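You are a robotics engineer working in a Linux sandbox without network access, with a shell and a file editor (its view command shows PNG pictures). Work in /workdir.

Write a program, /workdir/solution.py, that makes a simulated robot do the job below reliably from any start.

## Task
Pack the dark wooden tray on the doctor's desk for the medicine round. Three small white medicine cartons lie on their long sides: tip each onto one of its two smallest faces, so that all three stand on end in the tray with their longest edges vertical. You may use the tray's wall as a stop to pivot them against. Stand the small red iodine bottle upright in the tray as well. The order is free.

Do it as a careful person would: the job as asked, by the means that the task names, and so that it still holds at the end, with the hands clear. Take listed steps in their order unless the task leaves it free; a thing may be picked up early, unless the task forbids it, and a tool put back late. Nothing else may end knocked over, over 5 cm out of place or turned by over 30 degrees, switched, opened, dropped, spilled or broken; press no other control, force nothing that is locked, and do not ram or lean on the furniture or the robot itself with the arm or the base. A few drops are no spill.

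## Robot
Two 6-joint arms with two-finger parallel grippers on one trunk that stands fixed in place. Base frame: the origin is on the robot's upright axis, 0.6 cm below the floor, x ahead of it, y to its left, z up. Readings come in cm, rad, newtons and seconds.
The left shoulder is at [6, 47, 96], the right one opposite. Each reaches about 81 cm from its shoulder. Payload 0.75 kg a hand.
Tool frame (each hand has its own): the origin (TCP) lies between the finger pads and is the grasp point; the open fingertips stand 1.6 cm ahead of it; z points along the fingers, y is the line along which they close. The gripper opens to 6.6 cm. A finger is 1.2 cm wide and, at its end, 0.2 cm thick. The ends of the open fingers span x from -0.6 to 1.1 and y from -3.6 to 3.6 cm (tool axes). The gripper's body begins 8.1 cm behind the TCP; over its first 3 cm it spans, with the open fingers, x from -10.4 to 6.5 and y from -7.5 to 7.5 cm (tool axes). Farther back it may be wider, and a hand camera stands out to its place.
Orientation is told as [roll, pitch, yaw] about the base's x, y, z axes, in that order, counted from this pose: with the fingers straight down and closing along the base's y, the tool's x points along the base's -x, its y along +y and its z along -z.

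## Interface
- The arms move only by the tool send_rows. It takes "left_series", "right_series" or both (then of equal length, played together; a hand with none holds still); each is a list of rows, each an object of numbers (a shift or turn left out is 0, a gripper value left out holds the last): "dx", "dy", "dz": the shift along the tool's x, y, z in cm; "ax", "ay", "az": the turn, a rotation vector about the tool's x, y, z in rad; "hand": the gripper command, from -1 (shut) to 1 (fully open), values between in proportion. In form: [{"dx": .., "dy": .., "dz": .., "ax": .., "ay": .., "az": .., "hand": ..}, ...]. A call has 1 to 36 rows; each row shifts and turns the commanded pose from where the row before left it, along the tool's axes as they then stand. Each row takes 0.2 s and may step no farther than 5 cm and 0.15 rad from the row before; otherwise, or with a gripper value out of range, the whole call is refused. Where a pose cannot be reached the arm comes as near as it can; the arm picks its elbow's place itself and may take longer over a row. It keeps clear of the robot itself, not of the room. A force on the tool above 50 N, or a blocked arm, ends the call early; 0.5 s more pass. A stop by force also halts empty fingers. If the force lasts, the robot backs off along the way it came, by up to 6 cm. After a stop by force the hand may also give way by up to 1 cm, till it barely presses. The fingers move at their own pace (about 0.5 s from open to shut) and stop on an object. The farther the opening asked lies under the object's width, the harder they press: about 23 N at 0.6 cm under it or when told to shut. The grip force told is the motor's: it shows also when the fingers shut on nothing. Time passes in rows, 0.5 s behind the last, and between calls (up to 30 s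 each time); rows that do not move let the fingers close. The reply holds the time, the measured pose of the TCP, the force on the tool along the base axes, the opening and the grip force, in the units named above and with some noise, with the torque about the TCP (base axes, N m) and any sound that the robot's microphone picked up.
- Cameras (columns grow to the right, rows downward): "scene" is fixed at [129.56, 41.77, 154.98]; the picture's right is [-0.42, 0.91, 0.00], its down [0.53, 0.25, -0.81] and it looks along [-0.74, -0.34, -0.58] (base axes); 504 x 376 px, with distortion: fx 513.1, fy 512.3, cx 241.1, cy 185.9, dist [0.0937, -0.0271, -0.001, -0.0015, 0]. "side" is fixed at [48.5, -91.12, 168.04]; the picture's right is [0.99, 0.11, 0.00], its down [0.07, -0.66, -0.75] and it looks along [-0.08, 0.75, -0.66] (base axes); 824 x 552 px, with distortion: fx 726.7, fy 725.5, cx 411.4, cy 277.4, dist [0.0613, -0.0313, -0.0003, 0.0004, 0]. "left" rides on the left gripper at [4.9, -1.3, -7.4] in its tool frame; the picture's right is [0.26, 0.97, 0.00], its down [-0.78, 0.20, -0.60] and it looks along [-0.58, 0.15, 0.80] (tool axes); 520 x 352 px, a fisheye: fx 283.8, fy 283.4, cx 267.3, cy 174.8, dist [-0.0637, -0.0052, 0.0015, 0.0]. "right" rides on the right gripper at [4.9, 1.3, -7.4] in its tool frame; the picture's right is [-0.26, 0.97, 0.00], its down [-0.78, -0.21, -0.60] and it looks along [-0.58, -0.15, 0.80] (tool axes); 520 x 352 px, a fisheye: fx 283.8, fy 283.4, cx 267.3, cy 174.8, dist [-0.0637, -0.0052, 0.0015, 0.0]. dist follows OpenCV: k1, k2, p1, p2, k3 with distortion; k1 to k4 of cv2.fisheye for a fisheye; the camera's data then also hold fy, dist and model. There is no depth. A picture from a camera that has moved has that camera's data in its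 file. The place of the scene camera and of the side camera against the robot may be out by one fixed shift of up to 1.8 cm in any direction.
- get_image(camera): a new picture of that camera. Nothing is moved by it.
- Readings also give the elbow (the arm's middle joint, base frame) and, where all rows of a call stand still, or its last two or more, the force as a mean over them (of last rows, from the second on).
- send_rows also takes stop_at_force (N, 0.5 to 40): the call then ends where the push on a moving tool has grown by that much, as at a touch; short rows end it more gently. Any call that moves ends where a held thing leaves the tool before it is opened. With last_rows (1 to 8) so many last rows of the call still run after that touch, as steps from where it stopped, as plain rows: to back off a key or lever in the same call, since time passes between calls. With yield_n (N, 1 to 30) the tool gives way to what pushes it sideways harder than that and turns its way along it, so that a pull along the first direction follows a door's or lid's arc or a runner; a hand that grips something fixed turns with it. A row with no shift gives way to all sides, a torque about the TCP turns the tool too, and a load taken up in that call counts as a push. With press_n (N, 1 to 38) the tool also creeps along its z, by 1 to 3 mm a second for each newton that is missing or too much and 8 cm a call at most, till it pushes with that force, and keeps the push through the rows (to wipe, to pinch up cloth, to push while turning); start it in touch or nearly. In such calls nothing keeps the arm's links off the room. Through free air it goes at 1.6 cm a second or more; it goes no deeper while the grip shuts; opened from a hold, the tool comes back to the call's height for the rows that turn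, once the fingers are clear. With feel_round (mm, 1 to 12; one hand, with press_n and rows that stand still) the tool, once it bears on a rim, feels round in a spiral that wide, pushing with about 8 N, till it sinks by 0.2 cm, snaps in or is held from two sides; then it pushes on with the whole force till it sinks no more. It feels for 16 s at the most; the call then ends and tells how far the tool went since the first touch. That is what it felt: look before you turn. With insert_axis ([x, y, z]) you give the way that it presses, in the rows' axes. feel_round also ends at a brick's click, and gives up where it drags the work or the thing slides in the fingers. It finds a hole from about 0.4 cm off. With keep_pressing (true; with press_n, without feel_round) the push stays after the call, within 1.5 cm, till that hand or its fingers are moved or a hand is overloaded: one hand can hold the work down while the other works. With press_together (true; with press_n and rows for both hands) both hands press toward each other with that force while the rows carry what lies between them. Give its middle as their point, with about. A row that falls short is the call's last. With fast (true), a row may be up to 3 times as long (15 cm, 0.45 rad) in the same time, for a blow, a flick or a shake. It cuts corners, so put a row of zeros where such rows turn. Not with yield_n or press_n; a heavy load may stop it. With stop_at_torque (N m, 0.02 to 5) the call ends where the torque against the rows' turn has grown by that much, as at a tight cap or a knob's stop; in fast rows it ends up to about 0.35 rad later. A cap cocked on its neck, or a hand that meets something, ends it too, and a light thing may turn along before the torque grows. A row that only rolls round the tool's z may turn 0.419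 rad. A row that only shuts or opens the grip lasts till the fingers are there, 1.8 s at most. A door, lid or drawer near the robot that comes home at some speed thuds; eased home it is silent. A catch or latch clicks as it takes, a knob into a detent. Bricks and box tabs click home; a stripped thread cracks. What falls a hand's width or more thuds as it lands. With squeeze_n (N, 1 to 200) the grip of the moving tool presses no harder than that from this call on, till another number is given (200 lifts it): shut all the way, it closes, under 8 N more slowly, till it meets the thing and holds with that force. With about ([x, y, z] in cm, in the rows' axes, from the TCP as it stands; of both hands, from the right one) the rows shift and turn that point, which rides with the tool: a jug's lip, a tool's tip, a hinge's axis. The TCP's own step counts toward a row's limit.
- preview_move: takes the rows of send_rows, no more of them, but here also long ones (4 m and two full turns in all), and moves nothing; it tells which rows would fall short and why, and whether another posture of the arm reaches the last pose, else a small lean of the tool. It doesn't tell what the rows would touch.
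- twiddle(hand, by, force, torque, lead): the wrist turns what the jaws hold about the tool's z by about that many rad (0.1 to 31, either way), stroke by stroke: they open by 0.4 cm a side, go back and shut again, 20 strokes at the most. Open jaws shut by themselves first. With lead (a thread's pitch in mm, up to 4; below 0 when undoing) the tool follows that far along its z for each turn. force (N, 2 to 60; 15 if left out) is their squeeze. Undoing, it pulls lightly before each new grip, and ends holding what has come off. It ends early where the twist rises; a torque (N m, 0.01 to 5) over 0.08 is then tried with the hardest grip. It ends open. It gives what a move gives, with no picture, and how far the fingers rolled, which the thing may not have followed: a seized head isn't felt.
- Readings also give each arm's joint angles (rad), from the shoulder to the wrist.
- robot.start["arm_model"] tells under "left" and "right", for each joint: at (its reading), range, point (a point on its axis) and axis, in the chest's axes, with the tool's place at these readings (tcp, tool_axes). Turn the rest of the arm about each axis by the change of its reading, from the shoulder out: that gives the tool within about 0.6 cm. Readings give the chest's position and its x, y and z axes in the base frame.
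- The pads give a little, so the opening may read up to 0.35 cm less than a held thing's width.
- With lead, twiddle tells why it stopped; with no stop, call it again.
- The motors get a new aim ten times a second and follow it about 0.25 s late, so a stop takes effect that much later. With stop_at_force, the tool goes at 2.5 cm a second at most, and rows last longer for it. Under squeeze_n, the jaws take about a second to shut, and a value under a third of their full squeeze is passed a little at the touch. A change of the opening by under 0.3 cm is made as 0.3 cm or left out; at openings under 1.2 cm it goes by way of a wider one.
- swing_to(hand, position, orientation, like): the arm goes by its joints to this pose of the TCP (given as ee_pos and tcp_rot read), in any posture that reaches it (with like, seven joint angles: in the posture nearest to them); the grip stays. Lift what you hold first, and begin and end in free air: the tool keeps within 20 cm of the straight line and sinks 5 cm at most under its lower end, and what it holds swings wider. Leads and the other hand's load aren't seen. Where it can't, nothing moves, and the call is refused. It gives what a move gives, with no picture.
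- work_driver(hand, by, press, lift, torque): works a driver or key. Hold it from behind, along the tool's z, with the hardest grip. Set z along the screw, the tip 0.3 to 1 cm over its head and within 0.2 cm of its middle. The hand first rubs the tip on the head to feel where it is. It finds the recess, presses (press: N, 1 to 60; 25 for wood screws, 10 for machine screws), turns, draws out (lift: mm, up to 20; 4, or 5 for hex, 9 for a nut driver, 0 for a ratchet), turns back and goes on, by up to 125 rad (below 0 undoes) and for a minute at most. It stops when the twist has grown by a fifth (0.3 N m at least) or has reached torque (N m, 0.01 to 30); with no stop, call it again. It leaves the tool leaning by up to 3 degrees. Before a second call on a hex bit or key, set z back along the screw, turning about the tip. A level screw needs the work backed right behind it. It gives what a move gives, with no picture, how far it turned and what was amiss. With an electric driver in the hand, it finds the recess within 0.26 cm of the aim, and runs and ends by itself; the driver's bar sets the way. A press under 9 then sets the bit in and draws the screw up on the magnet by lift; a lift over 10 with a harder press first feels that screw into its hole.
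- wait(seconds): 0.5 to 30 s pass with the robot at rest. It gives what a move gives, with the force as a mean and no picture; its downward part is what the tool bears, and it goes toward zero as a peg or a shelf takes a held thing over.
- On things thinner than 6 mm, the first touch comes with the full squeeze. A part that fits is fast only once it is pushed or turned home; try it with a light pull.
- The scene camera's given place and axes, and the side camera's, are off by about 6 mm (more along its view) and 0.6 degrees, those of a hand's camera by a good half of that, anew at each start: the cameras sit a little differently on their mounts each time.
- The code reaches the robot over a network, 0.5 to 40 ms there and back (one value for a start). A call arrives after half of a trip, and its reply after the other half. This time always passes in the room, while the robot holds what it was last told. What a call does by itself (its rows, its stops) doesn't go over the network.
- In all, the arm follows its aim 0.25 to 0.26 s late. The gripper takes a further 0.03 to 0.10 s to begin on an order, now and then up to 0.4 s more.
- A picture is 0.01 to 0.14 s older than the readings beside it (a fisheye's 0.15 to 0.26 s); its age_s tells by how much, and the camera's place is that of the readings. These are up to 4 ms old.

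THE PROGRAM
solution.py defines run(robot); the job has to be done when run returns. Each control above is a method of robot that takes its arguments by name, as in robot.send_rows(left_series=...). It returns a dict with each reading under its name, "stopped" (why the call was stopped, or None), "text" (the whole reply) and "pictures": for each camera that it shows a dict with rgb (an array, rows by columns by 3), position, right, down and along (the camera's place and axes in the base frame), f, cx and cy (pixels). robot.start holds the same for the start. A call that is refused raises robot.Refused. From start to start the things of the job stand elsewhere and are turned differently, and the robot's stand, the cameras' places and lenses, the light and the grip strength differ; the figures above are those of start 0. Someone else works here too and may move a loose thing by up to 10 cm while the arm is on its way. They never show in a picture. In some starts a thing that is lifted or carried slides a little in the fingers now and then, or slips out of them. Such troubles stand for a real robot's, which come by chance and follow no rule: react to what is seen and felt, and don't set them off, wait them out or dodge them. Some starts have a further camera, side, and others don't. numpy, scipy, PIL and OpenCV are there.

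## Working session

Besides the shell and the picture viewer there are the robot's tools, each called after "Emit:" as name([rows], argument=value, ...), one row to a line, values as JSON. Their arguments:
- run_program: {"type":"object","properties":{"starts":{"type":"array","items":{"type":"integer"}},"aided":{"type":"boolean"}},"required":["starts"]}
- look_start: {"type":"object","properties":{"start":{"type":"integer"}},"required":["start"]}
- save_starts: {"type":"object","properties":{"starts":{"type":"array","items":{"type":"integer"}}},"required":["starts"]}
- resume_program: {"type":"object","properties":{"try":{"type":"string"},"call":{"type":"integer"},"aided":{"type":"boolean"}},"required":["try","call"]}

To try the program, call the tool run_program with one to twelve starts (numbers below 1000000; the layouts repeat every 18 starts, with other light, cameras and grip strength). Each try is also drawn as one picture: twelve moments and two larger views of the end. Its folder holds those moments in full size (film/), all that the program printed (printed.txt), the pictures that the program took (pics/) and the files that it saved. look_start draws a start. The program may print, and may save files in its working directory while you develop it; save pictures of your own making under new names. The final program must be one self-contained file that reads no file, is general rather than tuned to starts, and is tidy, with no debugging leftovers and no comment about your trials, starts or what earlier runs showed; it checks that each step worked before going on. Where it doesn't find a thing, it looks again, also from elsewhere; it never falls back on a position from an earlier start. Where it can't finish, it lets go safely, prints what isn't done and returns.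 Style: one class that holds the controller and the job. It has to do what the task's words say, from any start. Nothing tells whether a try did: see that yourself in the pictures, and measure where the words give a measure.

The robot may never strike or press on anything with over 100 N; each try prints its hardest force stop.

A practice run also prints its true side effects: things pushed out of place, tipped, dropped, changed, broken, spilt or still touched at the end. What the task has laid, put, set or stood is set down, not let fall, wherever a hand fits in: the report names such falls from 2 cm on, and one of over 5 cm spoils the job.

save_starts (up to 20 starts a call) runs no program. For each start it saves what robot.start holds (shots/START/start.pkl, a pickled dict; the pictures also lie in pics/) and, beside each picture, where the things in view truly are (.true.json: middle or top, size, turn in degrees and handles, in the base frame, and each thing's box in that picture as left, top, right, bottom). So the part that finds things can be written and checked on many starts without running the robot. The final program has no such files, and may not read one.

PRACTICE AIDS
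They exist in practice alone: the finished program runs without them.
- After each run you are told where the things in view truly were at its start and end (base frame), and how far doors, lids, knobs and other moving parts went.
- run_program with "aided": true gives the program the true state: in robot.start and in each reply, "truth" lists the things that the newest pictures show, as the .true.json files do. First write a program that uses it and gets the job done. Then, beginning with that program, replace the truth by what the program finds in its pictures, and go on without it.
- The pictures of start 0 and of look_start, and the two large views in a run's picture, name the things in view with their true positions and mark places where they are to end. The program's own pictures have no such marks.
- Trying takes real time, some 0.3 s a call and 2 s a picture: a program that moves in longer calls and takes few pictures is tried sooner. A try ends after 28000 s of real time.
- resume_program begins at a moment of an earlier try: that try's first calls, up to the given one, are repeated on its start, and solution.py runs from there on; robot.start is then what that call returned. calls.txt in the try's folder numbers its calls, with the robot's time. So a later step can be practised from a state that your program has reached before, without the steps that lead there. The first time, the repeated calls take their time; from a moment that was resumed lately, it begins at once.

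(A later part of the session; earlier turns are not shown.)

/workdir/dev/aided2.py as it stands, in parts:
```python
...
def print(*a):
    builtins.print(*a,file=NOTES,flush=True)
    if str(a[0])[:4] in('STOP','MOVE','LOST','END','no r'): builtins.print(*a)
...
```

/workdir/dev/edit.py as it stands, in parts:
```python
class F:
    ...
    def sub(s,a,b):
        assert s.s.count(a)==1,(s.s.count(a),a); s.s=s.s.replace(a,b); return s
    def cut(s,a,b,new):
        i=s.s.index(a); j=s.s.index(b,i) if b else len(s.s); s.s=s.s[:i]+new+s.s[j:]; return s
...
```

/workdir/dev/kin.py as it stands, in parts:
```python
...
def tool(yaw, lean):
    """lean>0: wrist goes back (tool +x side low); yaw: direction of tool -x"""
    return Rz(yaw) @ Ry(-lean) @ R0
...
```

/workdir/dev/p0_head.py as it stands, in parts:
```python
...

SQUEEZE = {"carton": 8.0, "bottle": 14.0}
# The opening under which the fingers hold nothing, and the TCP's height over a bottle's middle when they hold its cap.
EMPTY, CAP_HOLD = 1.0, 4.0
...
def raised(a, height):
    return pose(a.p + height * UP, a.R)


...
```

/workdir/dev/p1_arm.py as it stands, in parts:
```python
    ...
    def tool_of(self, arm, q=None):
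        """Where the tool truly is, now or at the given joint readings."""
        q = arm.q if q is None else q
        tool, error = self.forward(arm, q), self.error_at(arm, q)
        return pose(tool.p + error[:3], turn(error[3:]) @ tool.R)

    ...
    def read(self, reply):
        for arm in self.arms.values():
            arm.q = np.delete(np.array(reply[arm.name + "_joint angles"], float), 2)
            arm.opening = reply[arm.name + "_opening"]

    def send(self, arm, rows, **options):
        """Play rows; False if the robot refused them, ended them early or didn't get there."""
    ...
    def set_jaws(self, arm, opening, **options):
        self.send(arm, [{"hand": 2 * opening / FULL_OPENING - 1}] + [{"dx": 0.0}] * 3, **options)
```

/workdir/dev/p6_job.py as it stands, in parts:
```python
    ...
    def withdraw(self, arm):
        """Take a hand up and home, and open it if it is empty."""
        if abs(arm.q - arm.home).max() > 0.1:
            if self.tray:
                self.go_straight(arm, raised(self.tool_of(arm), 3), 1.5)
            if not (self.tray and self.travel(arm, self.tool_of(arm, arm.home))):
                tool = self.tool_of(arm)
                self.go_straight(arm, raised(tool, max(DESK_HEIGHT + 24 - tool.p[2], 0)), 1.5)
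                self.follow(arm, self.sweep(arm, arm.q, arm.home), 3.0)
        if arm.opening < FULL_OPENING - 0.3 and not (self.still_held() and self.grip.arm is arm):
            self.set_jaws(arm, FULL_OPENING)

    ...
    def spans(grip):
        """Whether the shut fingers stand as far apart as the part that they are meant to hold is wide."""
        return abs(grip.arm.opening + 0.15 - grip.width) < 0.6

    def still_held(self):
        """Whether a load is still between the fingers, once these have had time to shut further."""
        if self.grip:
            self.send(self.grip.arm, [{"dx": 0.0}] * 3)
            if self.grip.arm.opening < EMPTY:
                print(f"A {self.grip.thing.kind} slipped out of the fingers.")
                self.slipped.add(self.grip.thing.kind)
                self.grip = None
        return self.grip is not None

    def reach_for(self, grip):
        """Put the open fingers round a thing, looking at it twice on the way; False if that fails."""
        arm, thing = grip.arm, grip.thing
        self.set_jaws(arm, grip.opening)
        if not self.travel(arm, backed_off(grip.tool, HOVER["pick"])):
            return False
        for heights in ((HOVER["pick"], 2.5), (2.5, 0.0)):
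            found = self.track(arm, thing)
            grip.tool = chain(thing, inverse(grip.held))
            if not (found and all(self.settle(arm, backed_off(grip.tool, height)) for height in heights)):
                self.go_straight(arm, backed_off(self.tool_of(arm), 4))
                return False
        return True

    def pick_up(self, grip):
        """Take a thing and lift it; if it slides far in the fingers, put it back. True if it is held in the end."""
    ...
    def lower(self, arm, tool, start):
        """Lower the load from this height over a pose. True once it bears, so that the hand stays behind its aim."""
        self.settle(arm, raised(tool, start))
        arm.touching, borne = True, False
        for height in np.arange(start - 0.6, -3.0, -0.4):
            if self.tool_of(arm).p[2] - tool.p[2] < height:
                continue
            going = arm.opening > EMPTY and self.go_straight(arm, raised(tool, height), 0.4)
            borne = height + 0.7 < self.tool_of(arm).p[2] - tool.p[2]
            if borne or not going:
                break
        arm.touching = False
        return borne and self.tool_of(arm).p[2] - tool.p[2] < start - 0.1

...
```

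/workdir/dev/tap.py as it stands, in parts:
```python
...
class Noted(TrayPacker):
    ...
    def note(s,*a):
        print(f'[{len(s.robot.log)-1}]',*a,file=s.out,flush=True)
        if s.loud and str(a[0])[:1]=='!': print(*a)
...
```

```bash
cd /workdir/dev; cat tap.py; echo ------; cat sq5.py; echo -----; cat sq7.py; cat logs.py edit.py; ls; ls ../runs 2>/dev/null | tail -30; ls ..
```

```text
import pickle, time, traceback
np.set_printoptions(precision=1,suppress=True,linewidth=200,floatmode='fixed')
def loose(tr): return [t for t in tr or [] if 'centre' in t and t['name'][:3] in('med','iod','woo')]
def slim(r):
    r=dict(r); r['truth']=loose(r.get('truth'))
    r['pictures']={k:{**p,'rgb':cv2.imencode('.png',p['rgb'])[1]} for k,p in r.get('pictures',{}).items()}
    return r
class Tap:
    def __init__(s,robot): s.robot=robot; s.start=robot.start; s.Refused=robot.Refused; s.log=[('start',{},slim(robot.start))]; s.seen=[]
    def get_image(s,**k):
        r=s.robot.get_image(**k); s.log.append(('get_image',k,slim(r))); s.seen.append(loose(r.get('truth'))); return r
    def send_rows(s,**k):
        try: r=s.robot.send_rows(**k)
        except s.Refused as e: print('REFUSED',e); s.log.append(('send_rows',k,None)); raise
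        s.log.append(('send_rows',k,slim({**r,'pictures':{}}))); s.last=r; return r
class Noted(TrayPacker):
    out=None; loud=True
    def note(s,*a):
        print(f'[{len(s.robot.log)-1}]',*a,file=s.out,flush=True)
        if s.loud and str(a[0])[:1]=='!': print(*a)
    def true(s,n): return list({tuple(t['centre']):t for x in s.robot.seen[-n:] for t in x}.values())
    def err(s,thing,n):
        tr=s.true(n); T=[t for t in tr if t['name'][0]=='w']
        if T: s.T=pose(np.array(T[0]['centre'])-[0,0,3.2],about_z(math.radians(T[0]['yaw']+90)))
        tr=[t for t in tr if t['name'][0]=='mi'[thing.round]]
        if not tr: return ''
        p=chain(s.T,chain(inverse(s.tray),thing)).p; x=min(tr,key=lambda t:np.linalg.norm(p-t['centre']))
        return f"err {p-x['centre']} tilt {x['tilt']} h {x['foot_top_z'][1]-x['foot_top_z'][0]:.1f} foot {x['foot_top_z'][0]-s.T.p[2]:.1f}"
    def make_out(s,views):
        t0=time.process_time(); ok=super().make_out(views)
        s.note('survey' if ok and not s.missing() else '!survey incomplete',f'{time.process_time()-t0:.0f}s',s.tray and s.tray.p)
        for t in s.things: s.note('    ',t.kind,t.posture,chain(inverse(s.tray),t).p[:2],f'bel {t.belief:.2f}',s.err(t,len(views)))
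        return ok
    def next_step(s):
        t0=time.process_time(); st=super().next_step()
        if st:
            g,pl=st; s.note('plan' if pl.upright else '!relay',f'{time.process_time()-t0:.0f}s',g.thing.kind,g.thing.posture,g.arm.name,'held',g.held.p,f'open {g.opening:.1f} endlean {np.degrees(s.lean_for(g,pl.upright)):.0f} m {g.merit:.1f} room {g.room:.1f}',chain(inverse(s.tray),pl.thing).p[:2],f'head {np.degrees(pl.spot[2]):.0f}')
        return st
    def doubt(s,views,body):
        b=super().doubt(views,body); s.bel.append(f'{b:.2f}'); return b
    def track(s,arm,target=None):
        cameras=s.cameras; s.bel=[]; before=s.tool_of(arm); ok=super().track(arm,target); t=target or s.grip.thing; now=s.tool_of(arm)
        s.note('  track' if ok else '!changed',len(cameras),'by',now.p-before.p,f'{np.degrees(np.linalg.norm(turn_between(before.R,now.R))):.1f}','bel',*s.bel,s.err(t,len(cameras))); return ok
    def follow_load(s,own):
        h=s.grip.held; super().follow_load(own); d=s.grip.held.p-h.p; a=np.degrees(turn_between(h.R,s.grip.held.R))
        s.note('!slid' if np.linalg.norm(d)>0.8 or abs(a[1])>8 else '  slide',d,a)
    def settle(s,arm,tool):
        ok=super().settle(arm,tool); s.note('    settle' if ok else '!unsettled',s.tool_of(arm).p-tool.p,f'{np.degrees(np.linalg.norm(turn_between(tool.R,s.tool_of(arm).R))):.1f}'); return ok
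    def travel(s,arm,tool):
        ok=super().travel(arm,tool)
        if not ok: s.note('!travel failed')
        return ok
    def lower(s,arm,tool,h):
        ok=super().lower(arm,tool,h); s.note('  lowered' if ok else '!not borne',s.tool_of(arm).p-tool.p,s.robot.last[arm.name+'_ft_force']); return ok
    def set_jaws(s,arm,opening,**o):
        super().set_jaws(arm,opening,**o)
        if o: s.note('  shut',arm.opening)
    def pick_up(s,g):
        ok=super().pick_up(g)
        if not ok: s.note('!pick failed',g.arm.opening)
        return ok
    def send(s,arm,rows,**o):
        c=arm.command; ok=super().send(arm,rows,**o)
        if not ok: s.note('!stop',s.robot.last['stopped'],(100*(arm.q-c)).round())
        return ok
def run(robot):
    tap=Tap(robot); Noted.out=open('notes.txt','w')
    try: Noted(tap).pack()
    finally:
        for i in range(0,len(tap.log),120): pickle.dump(tap.log[i:i+120],open(f'log{i//120:02}.pkl','wb'))
------
import numpy as np
def run(robot):
    s=robot.start
    arm='right' if s['right_ee_pos'][2]<s['left_ee_pos'][2] else 'left'
    def go(o,show=True,**k):
        r=robot.send_rows(**{arm+'_series':[{'hand':o/3.3-1}]+[{'dx':0.0}]*3},**k); h=[l[:30] for l in r['text'].split('\n') if not l.startswith(('left','right','chest','clock'))]
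        if show:
            R=[r]+[robot.send_rows(**{arm+'_series':[{'dx':0.0}]}) for _ in range(1)]
            print(f"{R[-1][arm+'_opening']}/{np.mean([x[arm+'_gripper_force'] for x in R]):.1f}",*h,end=' ')
        return 'crack' in r['text']
    try:
      for a,b,k in CASES:
        print('\n',a,b,k,end=': ')
        for _ in range(N):
            go(a,False,**k)
            if go(b): return
    finally:
        go(6.6,False)
        robot.send_rows(**{arm+'_series':[{'dz':-1.0}]*7})
-----
import numpy as np
def run(robot):
    s=robot.start
    arm='right' if s['right_ee_pos'][2]<s['left_ee_pos'][2] else 'left'
    def go(o,**k):
        r=robot.send_rows(**{arm+'_series':[{'hand':o/3.3-1}]+[{'dx':0.0}]*3},**k)
        return f"{r[arm+'_opening']:.2f}|{r[arm+'_gripper_force']:.1f}"+'S'*bool(r['stopped'])+'C'*('crack' in r['text'])
    try:
        for f,o in CASES:
            print('\n',f,o,end=': ')
            for _ in range(N):
                go(4.5,squeeze_n=200); go(o+.33); x=go(o,squeeze_n=f); print(x,end=' ')
                if 'C' in x: return
    finally:
        go(6.6)
        robot.send_rows(**{arm+'_series':[{'dz':-1.0}]*7})
import pickle,glob,cv2,numpy as np
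def getlog(run):
    d=glob.glob(f'/workdir/runs/{run}')[0]
    return [e for f in sorted(glob.glob(d+'/log0*.pkl')) for e in pickle.load(open(f,'rb'))]
def pic(r):
    (k,p),=r['pictures'].items(); return k,{**p,'rgb':cv2.imdecode(p['rgb'],1)}
class F:
    def __init__(s,f): s.f=f; s.s=open(f).read()
    def sub(s,a,b):
        assert s.s.count(a)==1,(s.s.count(a),a); s.s=s.s.replace(a,b); return s
    def cut(s,a,b,new):
        i=s.s.index(a); j=s.s.index(b,i) if b else len(s.s); s.s=s.s[:i]+new+s.s[j:]; return s
    def __enter__(s): return s
    def __exit__(s,t,*a):
        if t is None: open(s.f,'w').write(s.s)
a.txt
aided1.py
aided2.py
aided3.py
b.txt
build.sh
cam.py
clean.py
clean_022.py
data.py
devlib.py
drop.py
edit.py
explore1.py
job1.py
job2.py
kin.py
lab.py
logs.py
noside.py
old
p0_head.py
p0b_shapes.py
p1_arm.py
p2_plan.py
p3_init.py
p5_vision.py
p6_job.py
replay.py
sq.py
sq2.py
sq3.py
sq4.py
sq5.py
sq6.py
sq7.py
st.py
states
stats.py
sv.py
svs
swing.py
t1.py
t10.py
t11.py
t12.py
t13.py
t14.py
t15.py
t16.py
t17.py
t18.py
t19.py
t2.py
t20.py
t21.py
t22.py
t23.py
t24.py
t25.py
t26.py
t27.py
t28.py
t29.py
t3.py
t30.py
t31.py
t32.py
t33.py
t34.py
t35.py
t36.py
t4.py
t40.py
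t41.py
t42.py
t43.py
t44.py
t45.py
t46.py
t47.py
t48.py
t49.py
t5.py
t50.py
t51.py
t52.py
t53.py
t54.py
t55.py
t56.py
t57.py
t58.py
t59.py
t6.py
t60.py
t61.py
t62.py
t63.py
t7.py
t8.py
t9.py
tap.py
try.sh
022_start83
022_start84
022_start85
022_start87
022_start88
022_start89
022_start90
022_start91
022_start92
022_start99
023_start84
024_start84
025_start84
026_start84
027_start90
028_start89
029_start84
030_start90
031_start89
032_start90
033_start90
034_start84
035_start89
036_start90
037_start84
038_start89
039_start90
040_start84
041_start90
042_start84
dev
mont.py
pics
runs
shots
solution.py
start0
summ.py
summ2.py
v
```

```bash
cd /workdir/runs; for d in 02[3-9]* 03* 04*; do echo "== $d"; head -c 900 $d/printed.txt; echo; done | cut -c1-260 | head -150
```

```text
== 023_start84
{'squeeze_n': 8.0} 122.0 2.56 5.9 [-2.1, -5.6, 7.4] None ['heard: crack']
{} 124.5 2.53 5.3 [-3.0, -6.0, 6.4] None []
{} 126.4 6.59 0.0 [-5.4, -7.1, 0.2] None []
{} 128.4 6.59 0.0 [9.8, 17.2, -8.2] None []

== 024_start84
{'squeeze_n': 5.0} 122.0 2.81 3.5 [-0.3, -1.9, 5.7] None []
{} 124.5 2.81 4.0 [-0.7, -1.5, 5.2] None []
{} 126.0 6.59 0.0 [2.4, 5.0, 4.3] None []
{} 127.9 6.59 0.0 [9.8, 17.2, -8.2] None []

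== 025_start84
2 122.2 2.43 0.3 heard: crack | 124.2 6.57 0.1 | 126.1 6.57 0.0 | 
== 026_start84
3.6 [3.59, 3.59, 3.59, 3.59] [0.0, 0.1, 0.0, 0.1]
3.1 [3.1, 3.1, 3.1, 3.1] [0.1, 0.0, 0.0, 0.0]
3.0 [3.0, 3.0, 3.0, 3.0] [0.3, 0.7, 0.3, 0.2]
2.95 [2.94, 2.94, 2.94, 2.94] [1.4, 1.9, 1.7, 1.3]
2.9 [2.93, 2.93, 2.93, 2.93] [2.3, 2.5, 2.9, 2.5]
2.85 [2.91, 2.91, 2.91, 2.91] [2.6, 3.3, 2.8, 3.3]
2.8 [2.75, 2.75, 2.75, 2.75] [3.3, 3.9, 4.0, 4.5] stopped in row 3 (right hand): the held thing left the tool; the commanded pose is now the measured one

== 027_start90
3.6 [3.6, 3.6, 3.6, 3.6] [0.0, 0.2, 0.1, 0.1]
3.1 [3.12, 3.12, 3.12, 3.12] [0.1, 0.0, 0.2, 0.1]
3.0 [3.0, 3.0, 3.0, 3.0] [0.4, 0.1, 0.0, 0.5]
2.95 [2.96, 2.96, 2.96, 2.96] [1.7, 0.9, 1.3, 1.2]
2.9 [2.92, 2.92, 2.92, 2.92] [2.3, 2.3, 2.8, 2.2]
2.85 [2.92, 2.92, 2.92, 2.92] [3.3, 2.2, 2.8, 3.0]
2.8 [2.84, 2.84, 2.84, 2.84] [0.0, 0.1, 0.1, 0.0] heard: crack stopped in row 4 (left hand): the held thing left the tool; the commanded pose is now the measured one

== 028_start89
3.6 [3.6, 3.6, 3.6, 3.6] [0.0, 0.0, 0.1, 0.1]
3.1 [3.1, 3.1, 3.1, 3.1] [0.1, 0.0, 0.0, 0.0]
3.0 [3.0, 3.0, 3.0, 3.0] [0.3, 0.5, 0.3, 0.0]
2.95 [2.98, 2.98, 2.98, 2.98] [1.8, 2.1, 1.7, 2.1]
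2.9 [2.98, 2.98, 2.98, 2.98] [2.2, 2.2, 2.2, 2.4]
2.85 [2.96, 2.96, 2.96, 2.96] [3.1, 2.3, 3.1, 2.4]
2.8 [2.96, 2.96, 2.96, 2.96] [4.1, 4.2, 4.4, 4.1]
2.75 [2.94, 2.94, 2.94, 2.94] [5.9, 5.8, 7.3, 6.6]
2.7 [2.94, 2.94, 2.94, 2.94] [6.8, 7.2, 6.0, 6.6]
2.65 [2.92, 2.92, 2.92, 2.92] [8.2, 8.5, 9.0, 8.5]
2.6 [2.92, 2.92, 2.92, 2.92] [10.0, 10.6, 10.1, 10.5]
2.5 [2.9, 2.9, 2.9, 2.9] [12.8, 13.1, 12.8, 12.5]
2.4 [2.9, 2.9, 2.9, 2.9] [13.2, 12.7, 12.9, 13.0]
2.3 [2.88, 2.88, 2.88, 2.88] [18.7, 19.1, 18.9, 19.2]
2.0 [2.88, 2.88, 2.88, 2.88] [19.5, 19.6, 19.9, 20.4]
0 [2.88, 2.88, 2.88, 2.88] [22.7, 21.6, 22.5, 21.9]

== 029_start84
3.3 3.31 3.31 0.1 | 2.95 2.94 2.94 1.5 | 0 2 2.94 2.94 1.5 | 0 2.5 2.19 2.05 3.4 heard: crack | 
== 030_start90
3.3 3.28 3.28 0.1 | 2.95 2.84 2.84 3.8 | 0 2 2.84 2.84 3.7 | 0 2.5 2.84 2.84 3.8 | 0 3 2.84 2.84 3.9 | 0 3.5 2.84 2.84 4.0 | 0 4 2.84 2.84 3.6 | 0 4.5 2.84 2.84 4.0 | 0 5 2.84 2.84 3.8 | 0 5.5 2.84 2.84 4.0 | 0 6 2.84 2.84 3.9 | 0 6.5 2.68 2.68 4.3 | 0 7 2.64 
== 031_start89

 3.6 2.95 {}: 2.88/19.8 3.0/0.5 2.88/20.0 3.0/0.7 2.88/20.1 3.0/0.8 
 3.3 2.95 {}: 2.88/19.9 3.0/0.7 2.88/19.7 3.0/0.6 2.88/19.5 3.0/0.6 
 3.6 2.9 {}: 2.98/1.8 2.98/2.2 2.98/2.2 2.98/2.1 2.98/2.2 2.98/2.1 
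 3.25 2.9 {}: 2.98/2.2 2.98/2.3 2.98/2.0 2.98/2.2 2.98/2.1 2.98/2.2 
 5 2.9 {}: 2.98/2.4 2.98/2.1 2.98/2.2 2.98/2.1 2.98/2.0 2.98/2.0 
 3.6 2.85 {}: 2.96/3.0 2.96/2.7 2.96/2.5 2.96/2.7 2.96/2.7 2.96/2.6 
 3.2 2.85 {}: 2.96/2.5 2.98/3.0 2.96/4.5 2.98/2.5 2.96/4.6 2.98/2.7 
 3.6 2.8 {}: 2.96/4.0 2.96/4.4 2.96/4.3 2.96/4.3 2.96/4.4 2.96/4.6 
 3.15 2.8 {}: 2.96/4.3 2.96/4.3 2.96/4.5 2.96/4.5 2.96/4.0 2.96/4.3 
== 032_start90

 3.6 2.95 {}: 2.84/3.7 2.92/0.4 2.96/0.2 2.96/0.2 2.96/0.3 2.96/0.1 
 3.3 2.95 {}: 2.96/0.1 2.96/0.1 2.96/0.1 2.96/0.0 2.96/0.1 2.96/0.0 
 3.6 2.9 {}: 2.88/1.4 2.92/0.8 2.88/0.1 heard: crack 
== 033_start90

 6.6 0 {'squeeze_n': 4}: 2.84/3.6 2.8/4.0 2.8/3.6 2.8/3.4 2.8/3.6 
 6.6 0 {'squeeze_n': 3.5}: 2.8/3.6 2.8/3.9 2.8/3.5 2.8/3.6 2.8/3.8 
 6.6 0 {'squeeze_n': 4.5}: 2.8/3.5 2.8/3.9 2.8/4.0 2.8/3.4 2.48/2.9 heard: crack 
== 034_start84

 6.6 0 {'squeeze_n': 4}: 2.81/3.7 2.81/3.6 2.22/2.4 heard: crack 
== 035_start89

 6.6 0 {'squeeze_n': 4}: 2.96/5.2 2.96/4.7 2.96/4.5 2.96/4.9 2.96/4.6 
 6.6 0 {'squeeze_n': 3.5}: 2.96/4.8 2.96/4.3 2.96/4.7 2.96/4.6 2.96/4.3 
 6.6 0 {'squeeze_n': 4.5}: 2.96/5.9 2.96/3.7 2.96/5.6 2.96/5.4 2.96/6.2 
 6.6 0 {'squeeze_n': 5}: 2.96/5.6 2.96/5.7 2.96/5.2 2.96/5.5 2.96/5.2 
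 6.6 0 {'squeeze_n': 3}: 2.96/2.6 2.96/3.0 2.98/2.4 2.98/2.1 2.96/2.5 
 6.6 0 {'squeeze_n': 5.5}: 2.96/5.6 2.96/4.9 2.96/5.7 2.96/5.7 2.96/5.8 
 6.6 0 {'squeeze_n': 6}: 2.96/3.7 2.96/5.6 2.96/5.0 2.96/5.6 2.96/5.5 
 6.6 0 {'squeeze_n': 6.5}: 2.96/5.6 2.96/4.7 2.96/5.5 2.96/5.3 2.96/5.6 
 6.6 0 {'squeeze_n': 7}: 2.96/6.3 2.94/6.2 2.94/6.4 2.94/6.4 2.96/6.2 
 6.6 0 {'squeeze_n': 2.5}: 2.96/2.7 2.98/2.4 2.96/2.7 2.98/2.1 2.96/2.5 
 6.6 0 {'squeeze_n': 2}: 2.98/2.6 2.96/2.8 2.98/2.8 2.98/2.2 2.98/2.9 
== 036_start90

 6.6 2.8 {'squeeze_n': 4}: 2.84/3.8 2.8/3.8 2.8/4.0 2.8/3.8 2.8/3.5 2.84/2.1 2.8/3.7 2.8/3.9 2.8/3.7 2.8/3.7 2.8/4.1 2.8/3.8 2.8/3.3 2.8/3.1 2.84/2.5 2.84/2.4 2.8/4.2 2.8/3.2 2.8/3.2 2.84/2.4 
 6.6 2.7 {'squeeze_n': 4}: 2.8/3.9 2.8/3.4 2.84/2.3 2.8/3.7 2.8/3.5 2.8/3.3 2.8/4.1 2.8/3.7 2.84/2.8 2.8/3.8 2.8/4.0 2.8/4.2 2.72/1.4 2.64/4.8 2.72/1.0 2.72/0.8 2.72/0.7 2.72/1.2 2.64/4.8 2.72/0.6 
 6.6 2.6 {'squeeze_n': 4}: 2.64/0.0 heard: crack stopped in row 4 (left hand):  
== 037_start84

 6.6 2.8 {'squeeze_n': 4}: 2.81/3.7 stopped in row 4 (right hand): 2.81/3.3 stopped in row 4 (right hand): 2.83/1.9 2.81/3.5 stopped in row 4 (right hand): 2.79/3.5 stopped in row 4 (right hand): 2.83/2.2 2.83/2.5 2.81/3.6 stopped in row 4 (right hand): 2.83/1
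 6.6 2.7 {'squeeze_n': 4}: 2.79/3.6 2.7/1.0 stopped in row 4 (right hand): 2.66/1.9 2.87/0.0 2.87/0.1 2.7/1.1 2.72/0.9 2.72/0.7 2.72/0.4 2.72/0.5 2.75/0.0 2.87/0.1 2.87/0.1 2.74/0.2 2.72/0.3 2.75/0.0 2.7/0.6 2.72/0.6 2.75/0.1 2.87/0.1 
 6.6 2.6 {'squeeze_n'
== 038_start89
200 3.05 2.70|7 2.70|6 2.70|6 2.70|6 2.70|6 2.70|6 2.70|6 2.70|6
200 3.2 2.70|7 2.70|6 2.70|6 2.70|7 2.70|6 2.70|7 2.70|7 2.70|6
200 3.4 2.70|6 2.70|6 2.70|6 2.70|6 2.70|6 2.70|6 2.70|6 2.70|6
200 4.3 2.70|6 2.70|7 2.70|6 2.70|7 2.70|6 2.70|7 2.70|6 2.70|6
8 3.05 2.70|6 2.70|6 2.70|6 2.70|6 2.70|6 2.70|6 2.70|6 2.70|6
8 3.2 2.70|6 2.90|6 2.90|6 2.90|6 2.90|6 2.90|7 2.72|6 2.72|6
8 3.4 2.72|6 2.72|6 2.72|6 2.72|6 2.72|7 2.72|6 2.72|6 2.72|7
8 4.3 2.72|6 2.72|6 2.72|6 2.72|6 2.72|6 2.72|6 2.72|6 2.72|6
6 3.05 2.72|5 2.72|4 2.72|4 2.72|5 2.72|4 2.72|4 2.72|4 2.72|5
6 3.2 2.62|6 2.62|5 2.62|5 2.72|6 2.62|6 2.62|6 2.62|5 2.62|6
6 3.4 2.82|4 2.82|4 2.84|5 2.78|4 2.78|3 2.78|4 2.78|5 2.78|6
6 4.3 2.68|5 2.68|6 2.68|6 2.68|5 2.72|6 2.72|5 2.72|6 2.80|4
4 3.05 2.60|4 2.60|4 2.60|4 2.60|5 2.60|4 2.72|4 2.60|4 2.60|4
4 3.2 2.80|5 2.80|3 2.80|4 2.80|4 2.60|2 2.80|4 2.60|4 2.80|3
4 3.4 2.72|5 2.80|4 
== 039_start90

 8 2.8: 2.88|3.7 2.92|3.6 2.92|2.9 2.92|3.0 2.92|3.2 2.92|3.0 
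 200 2.8: 2.92|3.2 2.92|3.1 2.92|2.6 2.80|0.9S 2.80|0.4 2.80|0.3 
 8 2.76: 2.68|5.0 2.80|0.9 2.80|0.4 2.64|5.0 2.80|0.8 2.80|0.3 
 200 2.76: 2.80|0.0 2.80|0.1 2.80|0.0 2.80|0.0 2.80|0.0 2.80|0.1 
 8 2.72: 2.80|0.1 2.80|0.1 2.64|5.0 2.76|0.2 2.76|0.7 2.64|4.6 
 200 2.72: 2.72|0.7 2.76|0.0 2.76|0.4 2.76|0.3 2.76|0.0 2.76|0.1 
 8 2.68: 2.76|0.1 2.68|1.7 2.72|0.9 2.60|5.7 2.80|0.0 2.80|0.1 
 8 2.64: 2.80|0.1 2.80|0.0 2.80|0.1 2.80|0.0 2.80|0.0 2.80|0.0 
 8 2.6: 2.64|2.9 2.72|0.1 2.72|0.0 2.72|0.1 2.72|0.1 2.72|0.0 
 8 2.55: 2.60|4.9 2.52|0.0SC 
== 040_start84

 8 2.8: 2.91|2.9 2.91|2.7 2.89|2.6 2.89|3.3 2.89|3.0 2.89|3.2 
 200 2.8: 2.89|3.0 2.89|3.0 2.89|3.2 2.87|3.5 2.87|2.9 2.87|2.8 
 8 2.76: 2.75|0.0SC 
== 041_start90

 6 2.85: 2.92|3.8 2.92|3.7 2.80|3.8S 2.76|4.1 2.80|1.6 2.84|0.7 
 6 2.8: 2.80|2.1 2.80|2.7 2.80|3.1 2.80|2.9 2.80|3.2 2.84|1.8 
 6 2.76: 2.80|2.4 2.80|2.7 2.76|0.1C 
== 042_start84

 6 2.85: 2.91|2.8 2.89|3.4 2.89|3.3 2.89|0.0C 
```

```bash
cd /workdir/runs; for d in 019* 020* 021*; do echo -n "$d: "; grep -h -E "shut|lowered" $d/notes.txt | awk '/shut/{printf "%s ", $3} /lowered/{gsub(/\[/," ");gsub(/\]/," "); printf "(%s) ", $5}'; echo; done
```

```text
019_start55: 2.97 (-0.5) 2.95 (2.6) 2.95 (-0.2) 2.93 (-0.1) 3.76 
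019_start59: 2.9 (-0.1) 2.91 (-0.4) 2.91 (-0.3) 3.79 3.85 (0.0) 
019_start60: 2.9 (-0.5) 2.9 (-0.1) 2.9 3.73 (0.0) 
019_start61: 2.91 (0.2) 2.94 (-0.2) 3.75 2.91 (-0.1) 
019_start62: 2.94 (-0.4) 2.96 (-0.0) 2.96 (-0.5) 3.74 3.71 (-0.2) 
019_start63: 2.92 (-0.6) 2.92 (1.0) 2.92 (-0.4) 2.92 (-0.3) 3.8 3.64 (0.5) 
020_start64: 2.94 (-0.1) 2.94 (-0.1) 3.75 (-0.0) 2.94 (-0.0) 
020_start65: 2.72 (0.4) 2.77 (0.0) 2.85 3.67 (-0.3) 4.86 (0.6) 6.35 4.83 (0.0) 
020_start66: 2.92 (-0.1) 2.92 2.92 (-0.3) 3.74 (-0.0) 2.92 (-0.4) 
020_start67: 2.94 2.94 (-0.2) 2.93 (-0.4) 2.94 (-0.0) 3.71 (0.2) 
020_start68: 2.94 2.94 (-0.0) 2.94 (-0.2) 2.94 (-0.2) 3.78 (0.2) 
020_start69: 2.92 (0.1) 2.92 (0.0) 2.92 3.81 (0.2) 4.92 (-0.2) 
021_start70: 2.9 (-0.2) 2.9 (0.0) 2.9 (-0.2) 3.81 (-0.4) 
021_start71: 2.92 (-0.2) 2.92 (-0.1) 3.8 (0.1) 2.92 (-0.3) 
021_start72: 2.89 (-0.2) 2.91 (0.1) 3.82 (0.1) 2.91 (-0.2) 
021_start73: 2.88 (-0.1) 2.88 (-0.2) 3.78 (-0.3) 2.88 (-0.4) 
021_start74: 2.92 (-0.5) 2.93 (-0.4) 2.93 (-0.7) 3.75 (-0.5) 
021_start75: 2.92 (-0.0) 3.87 (-0.7) 2.92 (-0.0) 2.95 (-0.2) 
021_start76: 2.88 (-0.2) 2.88 (-0.1) 2.92 (-0.7) 3.8 (-0.1) 
021_start77: 2.94 (-0.1) 2.91 (-0.1) 3.69 (0.1) 2.91 (-0.2) 
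021_start78: 2.92 (-0.2) 2.92 (-0.1) 3.74 (-0.5) 2.92 (-0.0) 
021_start79: 2.94 (0.1) 2.94 (-0.1) 3.67 (-0.0) 2.94 (0.2) 
021_start80: 2.92 (-0.2) 2.92 (-0.1) 2.92 (-0.3) 3.74 (-0.2) 
021_start81: 2.94 (-0.0) 4.47 2.94 (-0.3) 3.72 (-0.3) 2.94 (-0.3) 
```

```bash
cd /workdir/dev; python - <<'E'
from edit import F
with F('p0_head.py') as f:
    f.sub('''SQUEEZE = {"carton": 8.0, "bottle": 14.0}
''','''# How hard each kind may be squeezed (N), and how far the jaws close in on it at the first and any further attempts.
SQUEEZE = {"carton": 4.0, "bottle": 14.0}
BITES = {"carton": (0.2, 0.2, 0.25, 0.25, 0.3, 0.3), "bottle": (4.0,)}
# The grip force (N) that will do for carrying, and that under which the fingers feel nothing.
FIRM, SLACK = 2.6, 0.5
''')
with F('p1_arm.py') as f:
    f.sub('''            arm.opening = reply[arm.name + "_opening"]
''','''            arm.opening, arm.squeeze = reply[arm.name + "_opening"], reply[arm.name + "_gripper_force"]
            arm.loaded = arm.opening > EMPTY and arm.squeeze > SLACK
''')
with F('p6_job.py') as f:
    f.cut('    def still_held','    def reach_for','''    def still_held(self):
        """Whether a load is still between the fingers; where these feel none, they are shut to make sure."""
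        if self.grip:
            arm = self.grip.arm
            self.send(arm, [{"dx": 0.0}] * 3)
            if not arm.loaded:
                self.set_jaws(arm, 0.0)
            if arm.opening < EMPTY:
                print(f"A {self.grip.thing.kind} slipped out of the fingers.")
                self.slipped.add(self.grip.thing.kind)
                self.grip = None
        return self.grip is not None

    def close_on(self, grip):
        """Close the jaws on a thing, no farther than it takes to hold it. If that fails, open them and return False."""
        arm, kind = grip.arm, grip.thing.kind
        for bite in BITES[kind]:
            self.set_jaws(arm, grip.width - bite, squeeze_n=SQUEEZE[kind])
            forces = [arm.squeeze for _ in range(3) if self.send(arm, [{"dx": 0.0}])]
            if sum(forces) / 3 > FIRM and self.spans(grip):
                return True
            self.set_jaws(arm, grip.opening)
        return False

''')
    f.sub('''        tool = self.tool_of(arm)
        self.set_jaws(arm, 0.0, squeeze_n=SQUEEZE[thing.kind])
        if not self.spans(grip):
            self.set_jaws(arm, grip.opening)
''','''        tool = self.tool_of(arm)
        if not self.close_on(grip):
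''')
with F('tap.py') as f:
    f.sub("if o: s.note('  shut',arm.opening)","if o or not opening: s.note('  shut',arm.opening,arm.squeeze,f'ask {opening:.2f}')")
    f.sub("        c=arm.command; ok=super().send(arm,rows,**o)\n","""        c=arm.command; ok=super().send(arm,rows,**o)
        if 'heard' in s.robot.last['text']: s.note('!'+[l for l in s.robot.last['text'].split('\\n') if 'heard' in l][0])
        if arm.touching: s.steps.append(f'{s.aim-s.z0:.1f}:{s.tool_of(arm).p[2]-s.z0:.2f}/{arm.squeeze:.1f}')
""")
    f.sub("        ok=super().lower(arm,tool,h); s.note('  lowered' if ok else '!not borne',s.tool_of(arm).p-tool.p,s.robot.last[arm.name+'_ft_force']); return ok","""        s.steps=[]; s.z0=tool.p[2]; ok=super().lower(arm,tool,h); s.note('  lowered' if ok else '!not borne',s.tool_of(arm).p-tool.p,*s.steps); return ok
    def go_straight(s,arm,tool,pace=1.0):
        s.aim=tool.p[2]; return super().go_straight(arm,tool,pace)""")
with F('p6_job.py') as f:
    f.sub('''            going = arm.opening > EMPTY and self.go_straight(arm, raised(tool, height), 0.4)
            borne = height + 0.7 < self.tool_of(arm).p[2] - tool.p[2]
''','''            going = arm.loaded and self.go_straight(arm, raised(tool, height), 0.4)
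            borne = not -1.0 < self.tool_of(arm).p[2] - tool.p[2] < height + 0.7
''')
E
./build.sh tap.py; grep -n "opening\|EMPTY" p5_vision.py; cat ../runs/0[12]*/notes.txt | grep -E "lowered|not borne" | sed 's/.*\(lowered\|borne\) \[//; s/\].*//' | awk '{print $3}' | sort -n | uniq -c | awk '{printf "%s:%s ",$2,$1}'
```

```text
1471 ../solution.py
30:            parts = [tool.p + part @ tool.R.T for part in self.hand_parts(arm.opening)]
-3.0:1 -1.8:1 -1.3:1 -0.9:1 -0.8:1 -0.7:4 -0.6:6 -0.5:10 -0.4:12 -0.3:26 -0.2:45 -0.1:44 -0.0:21 0.0:10 0.1:14 0.2:16 0.3:1 0.4:2 0.5:3 0.6:2 1.0:2 2.6:1 
```

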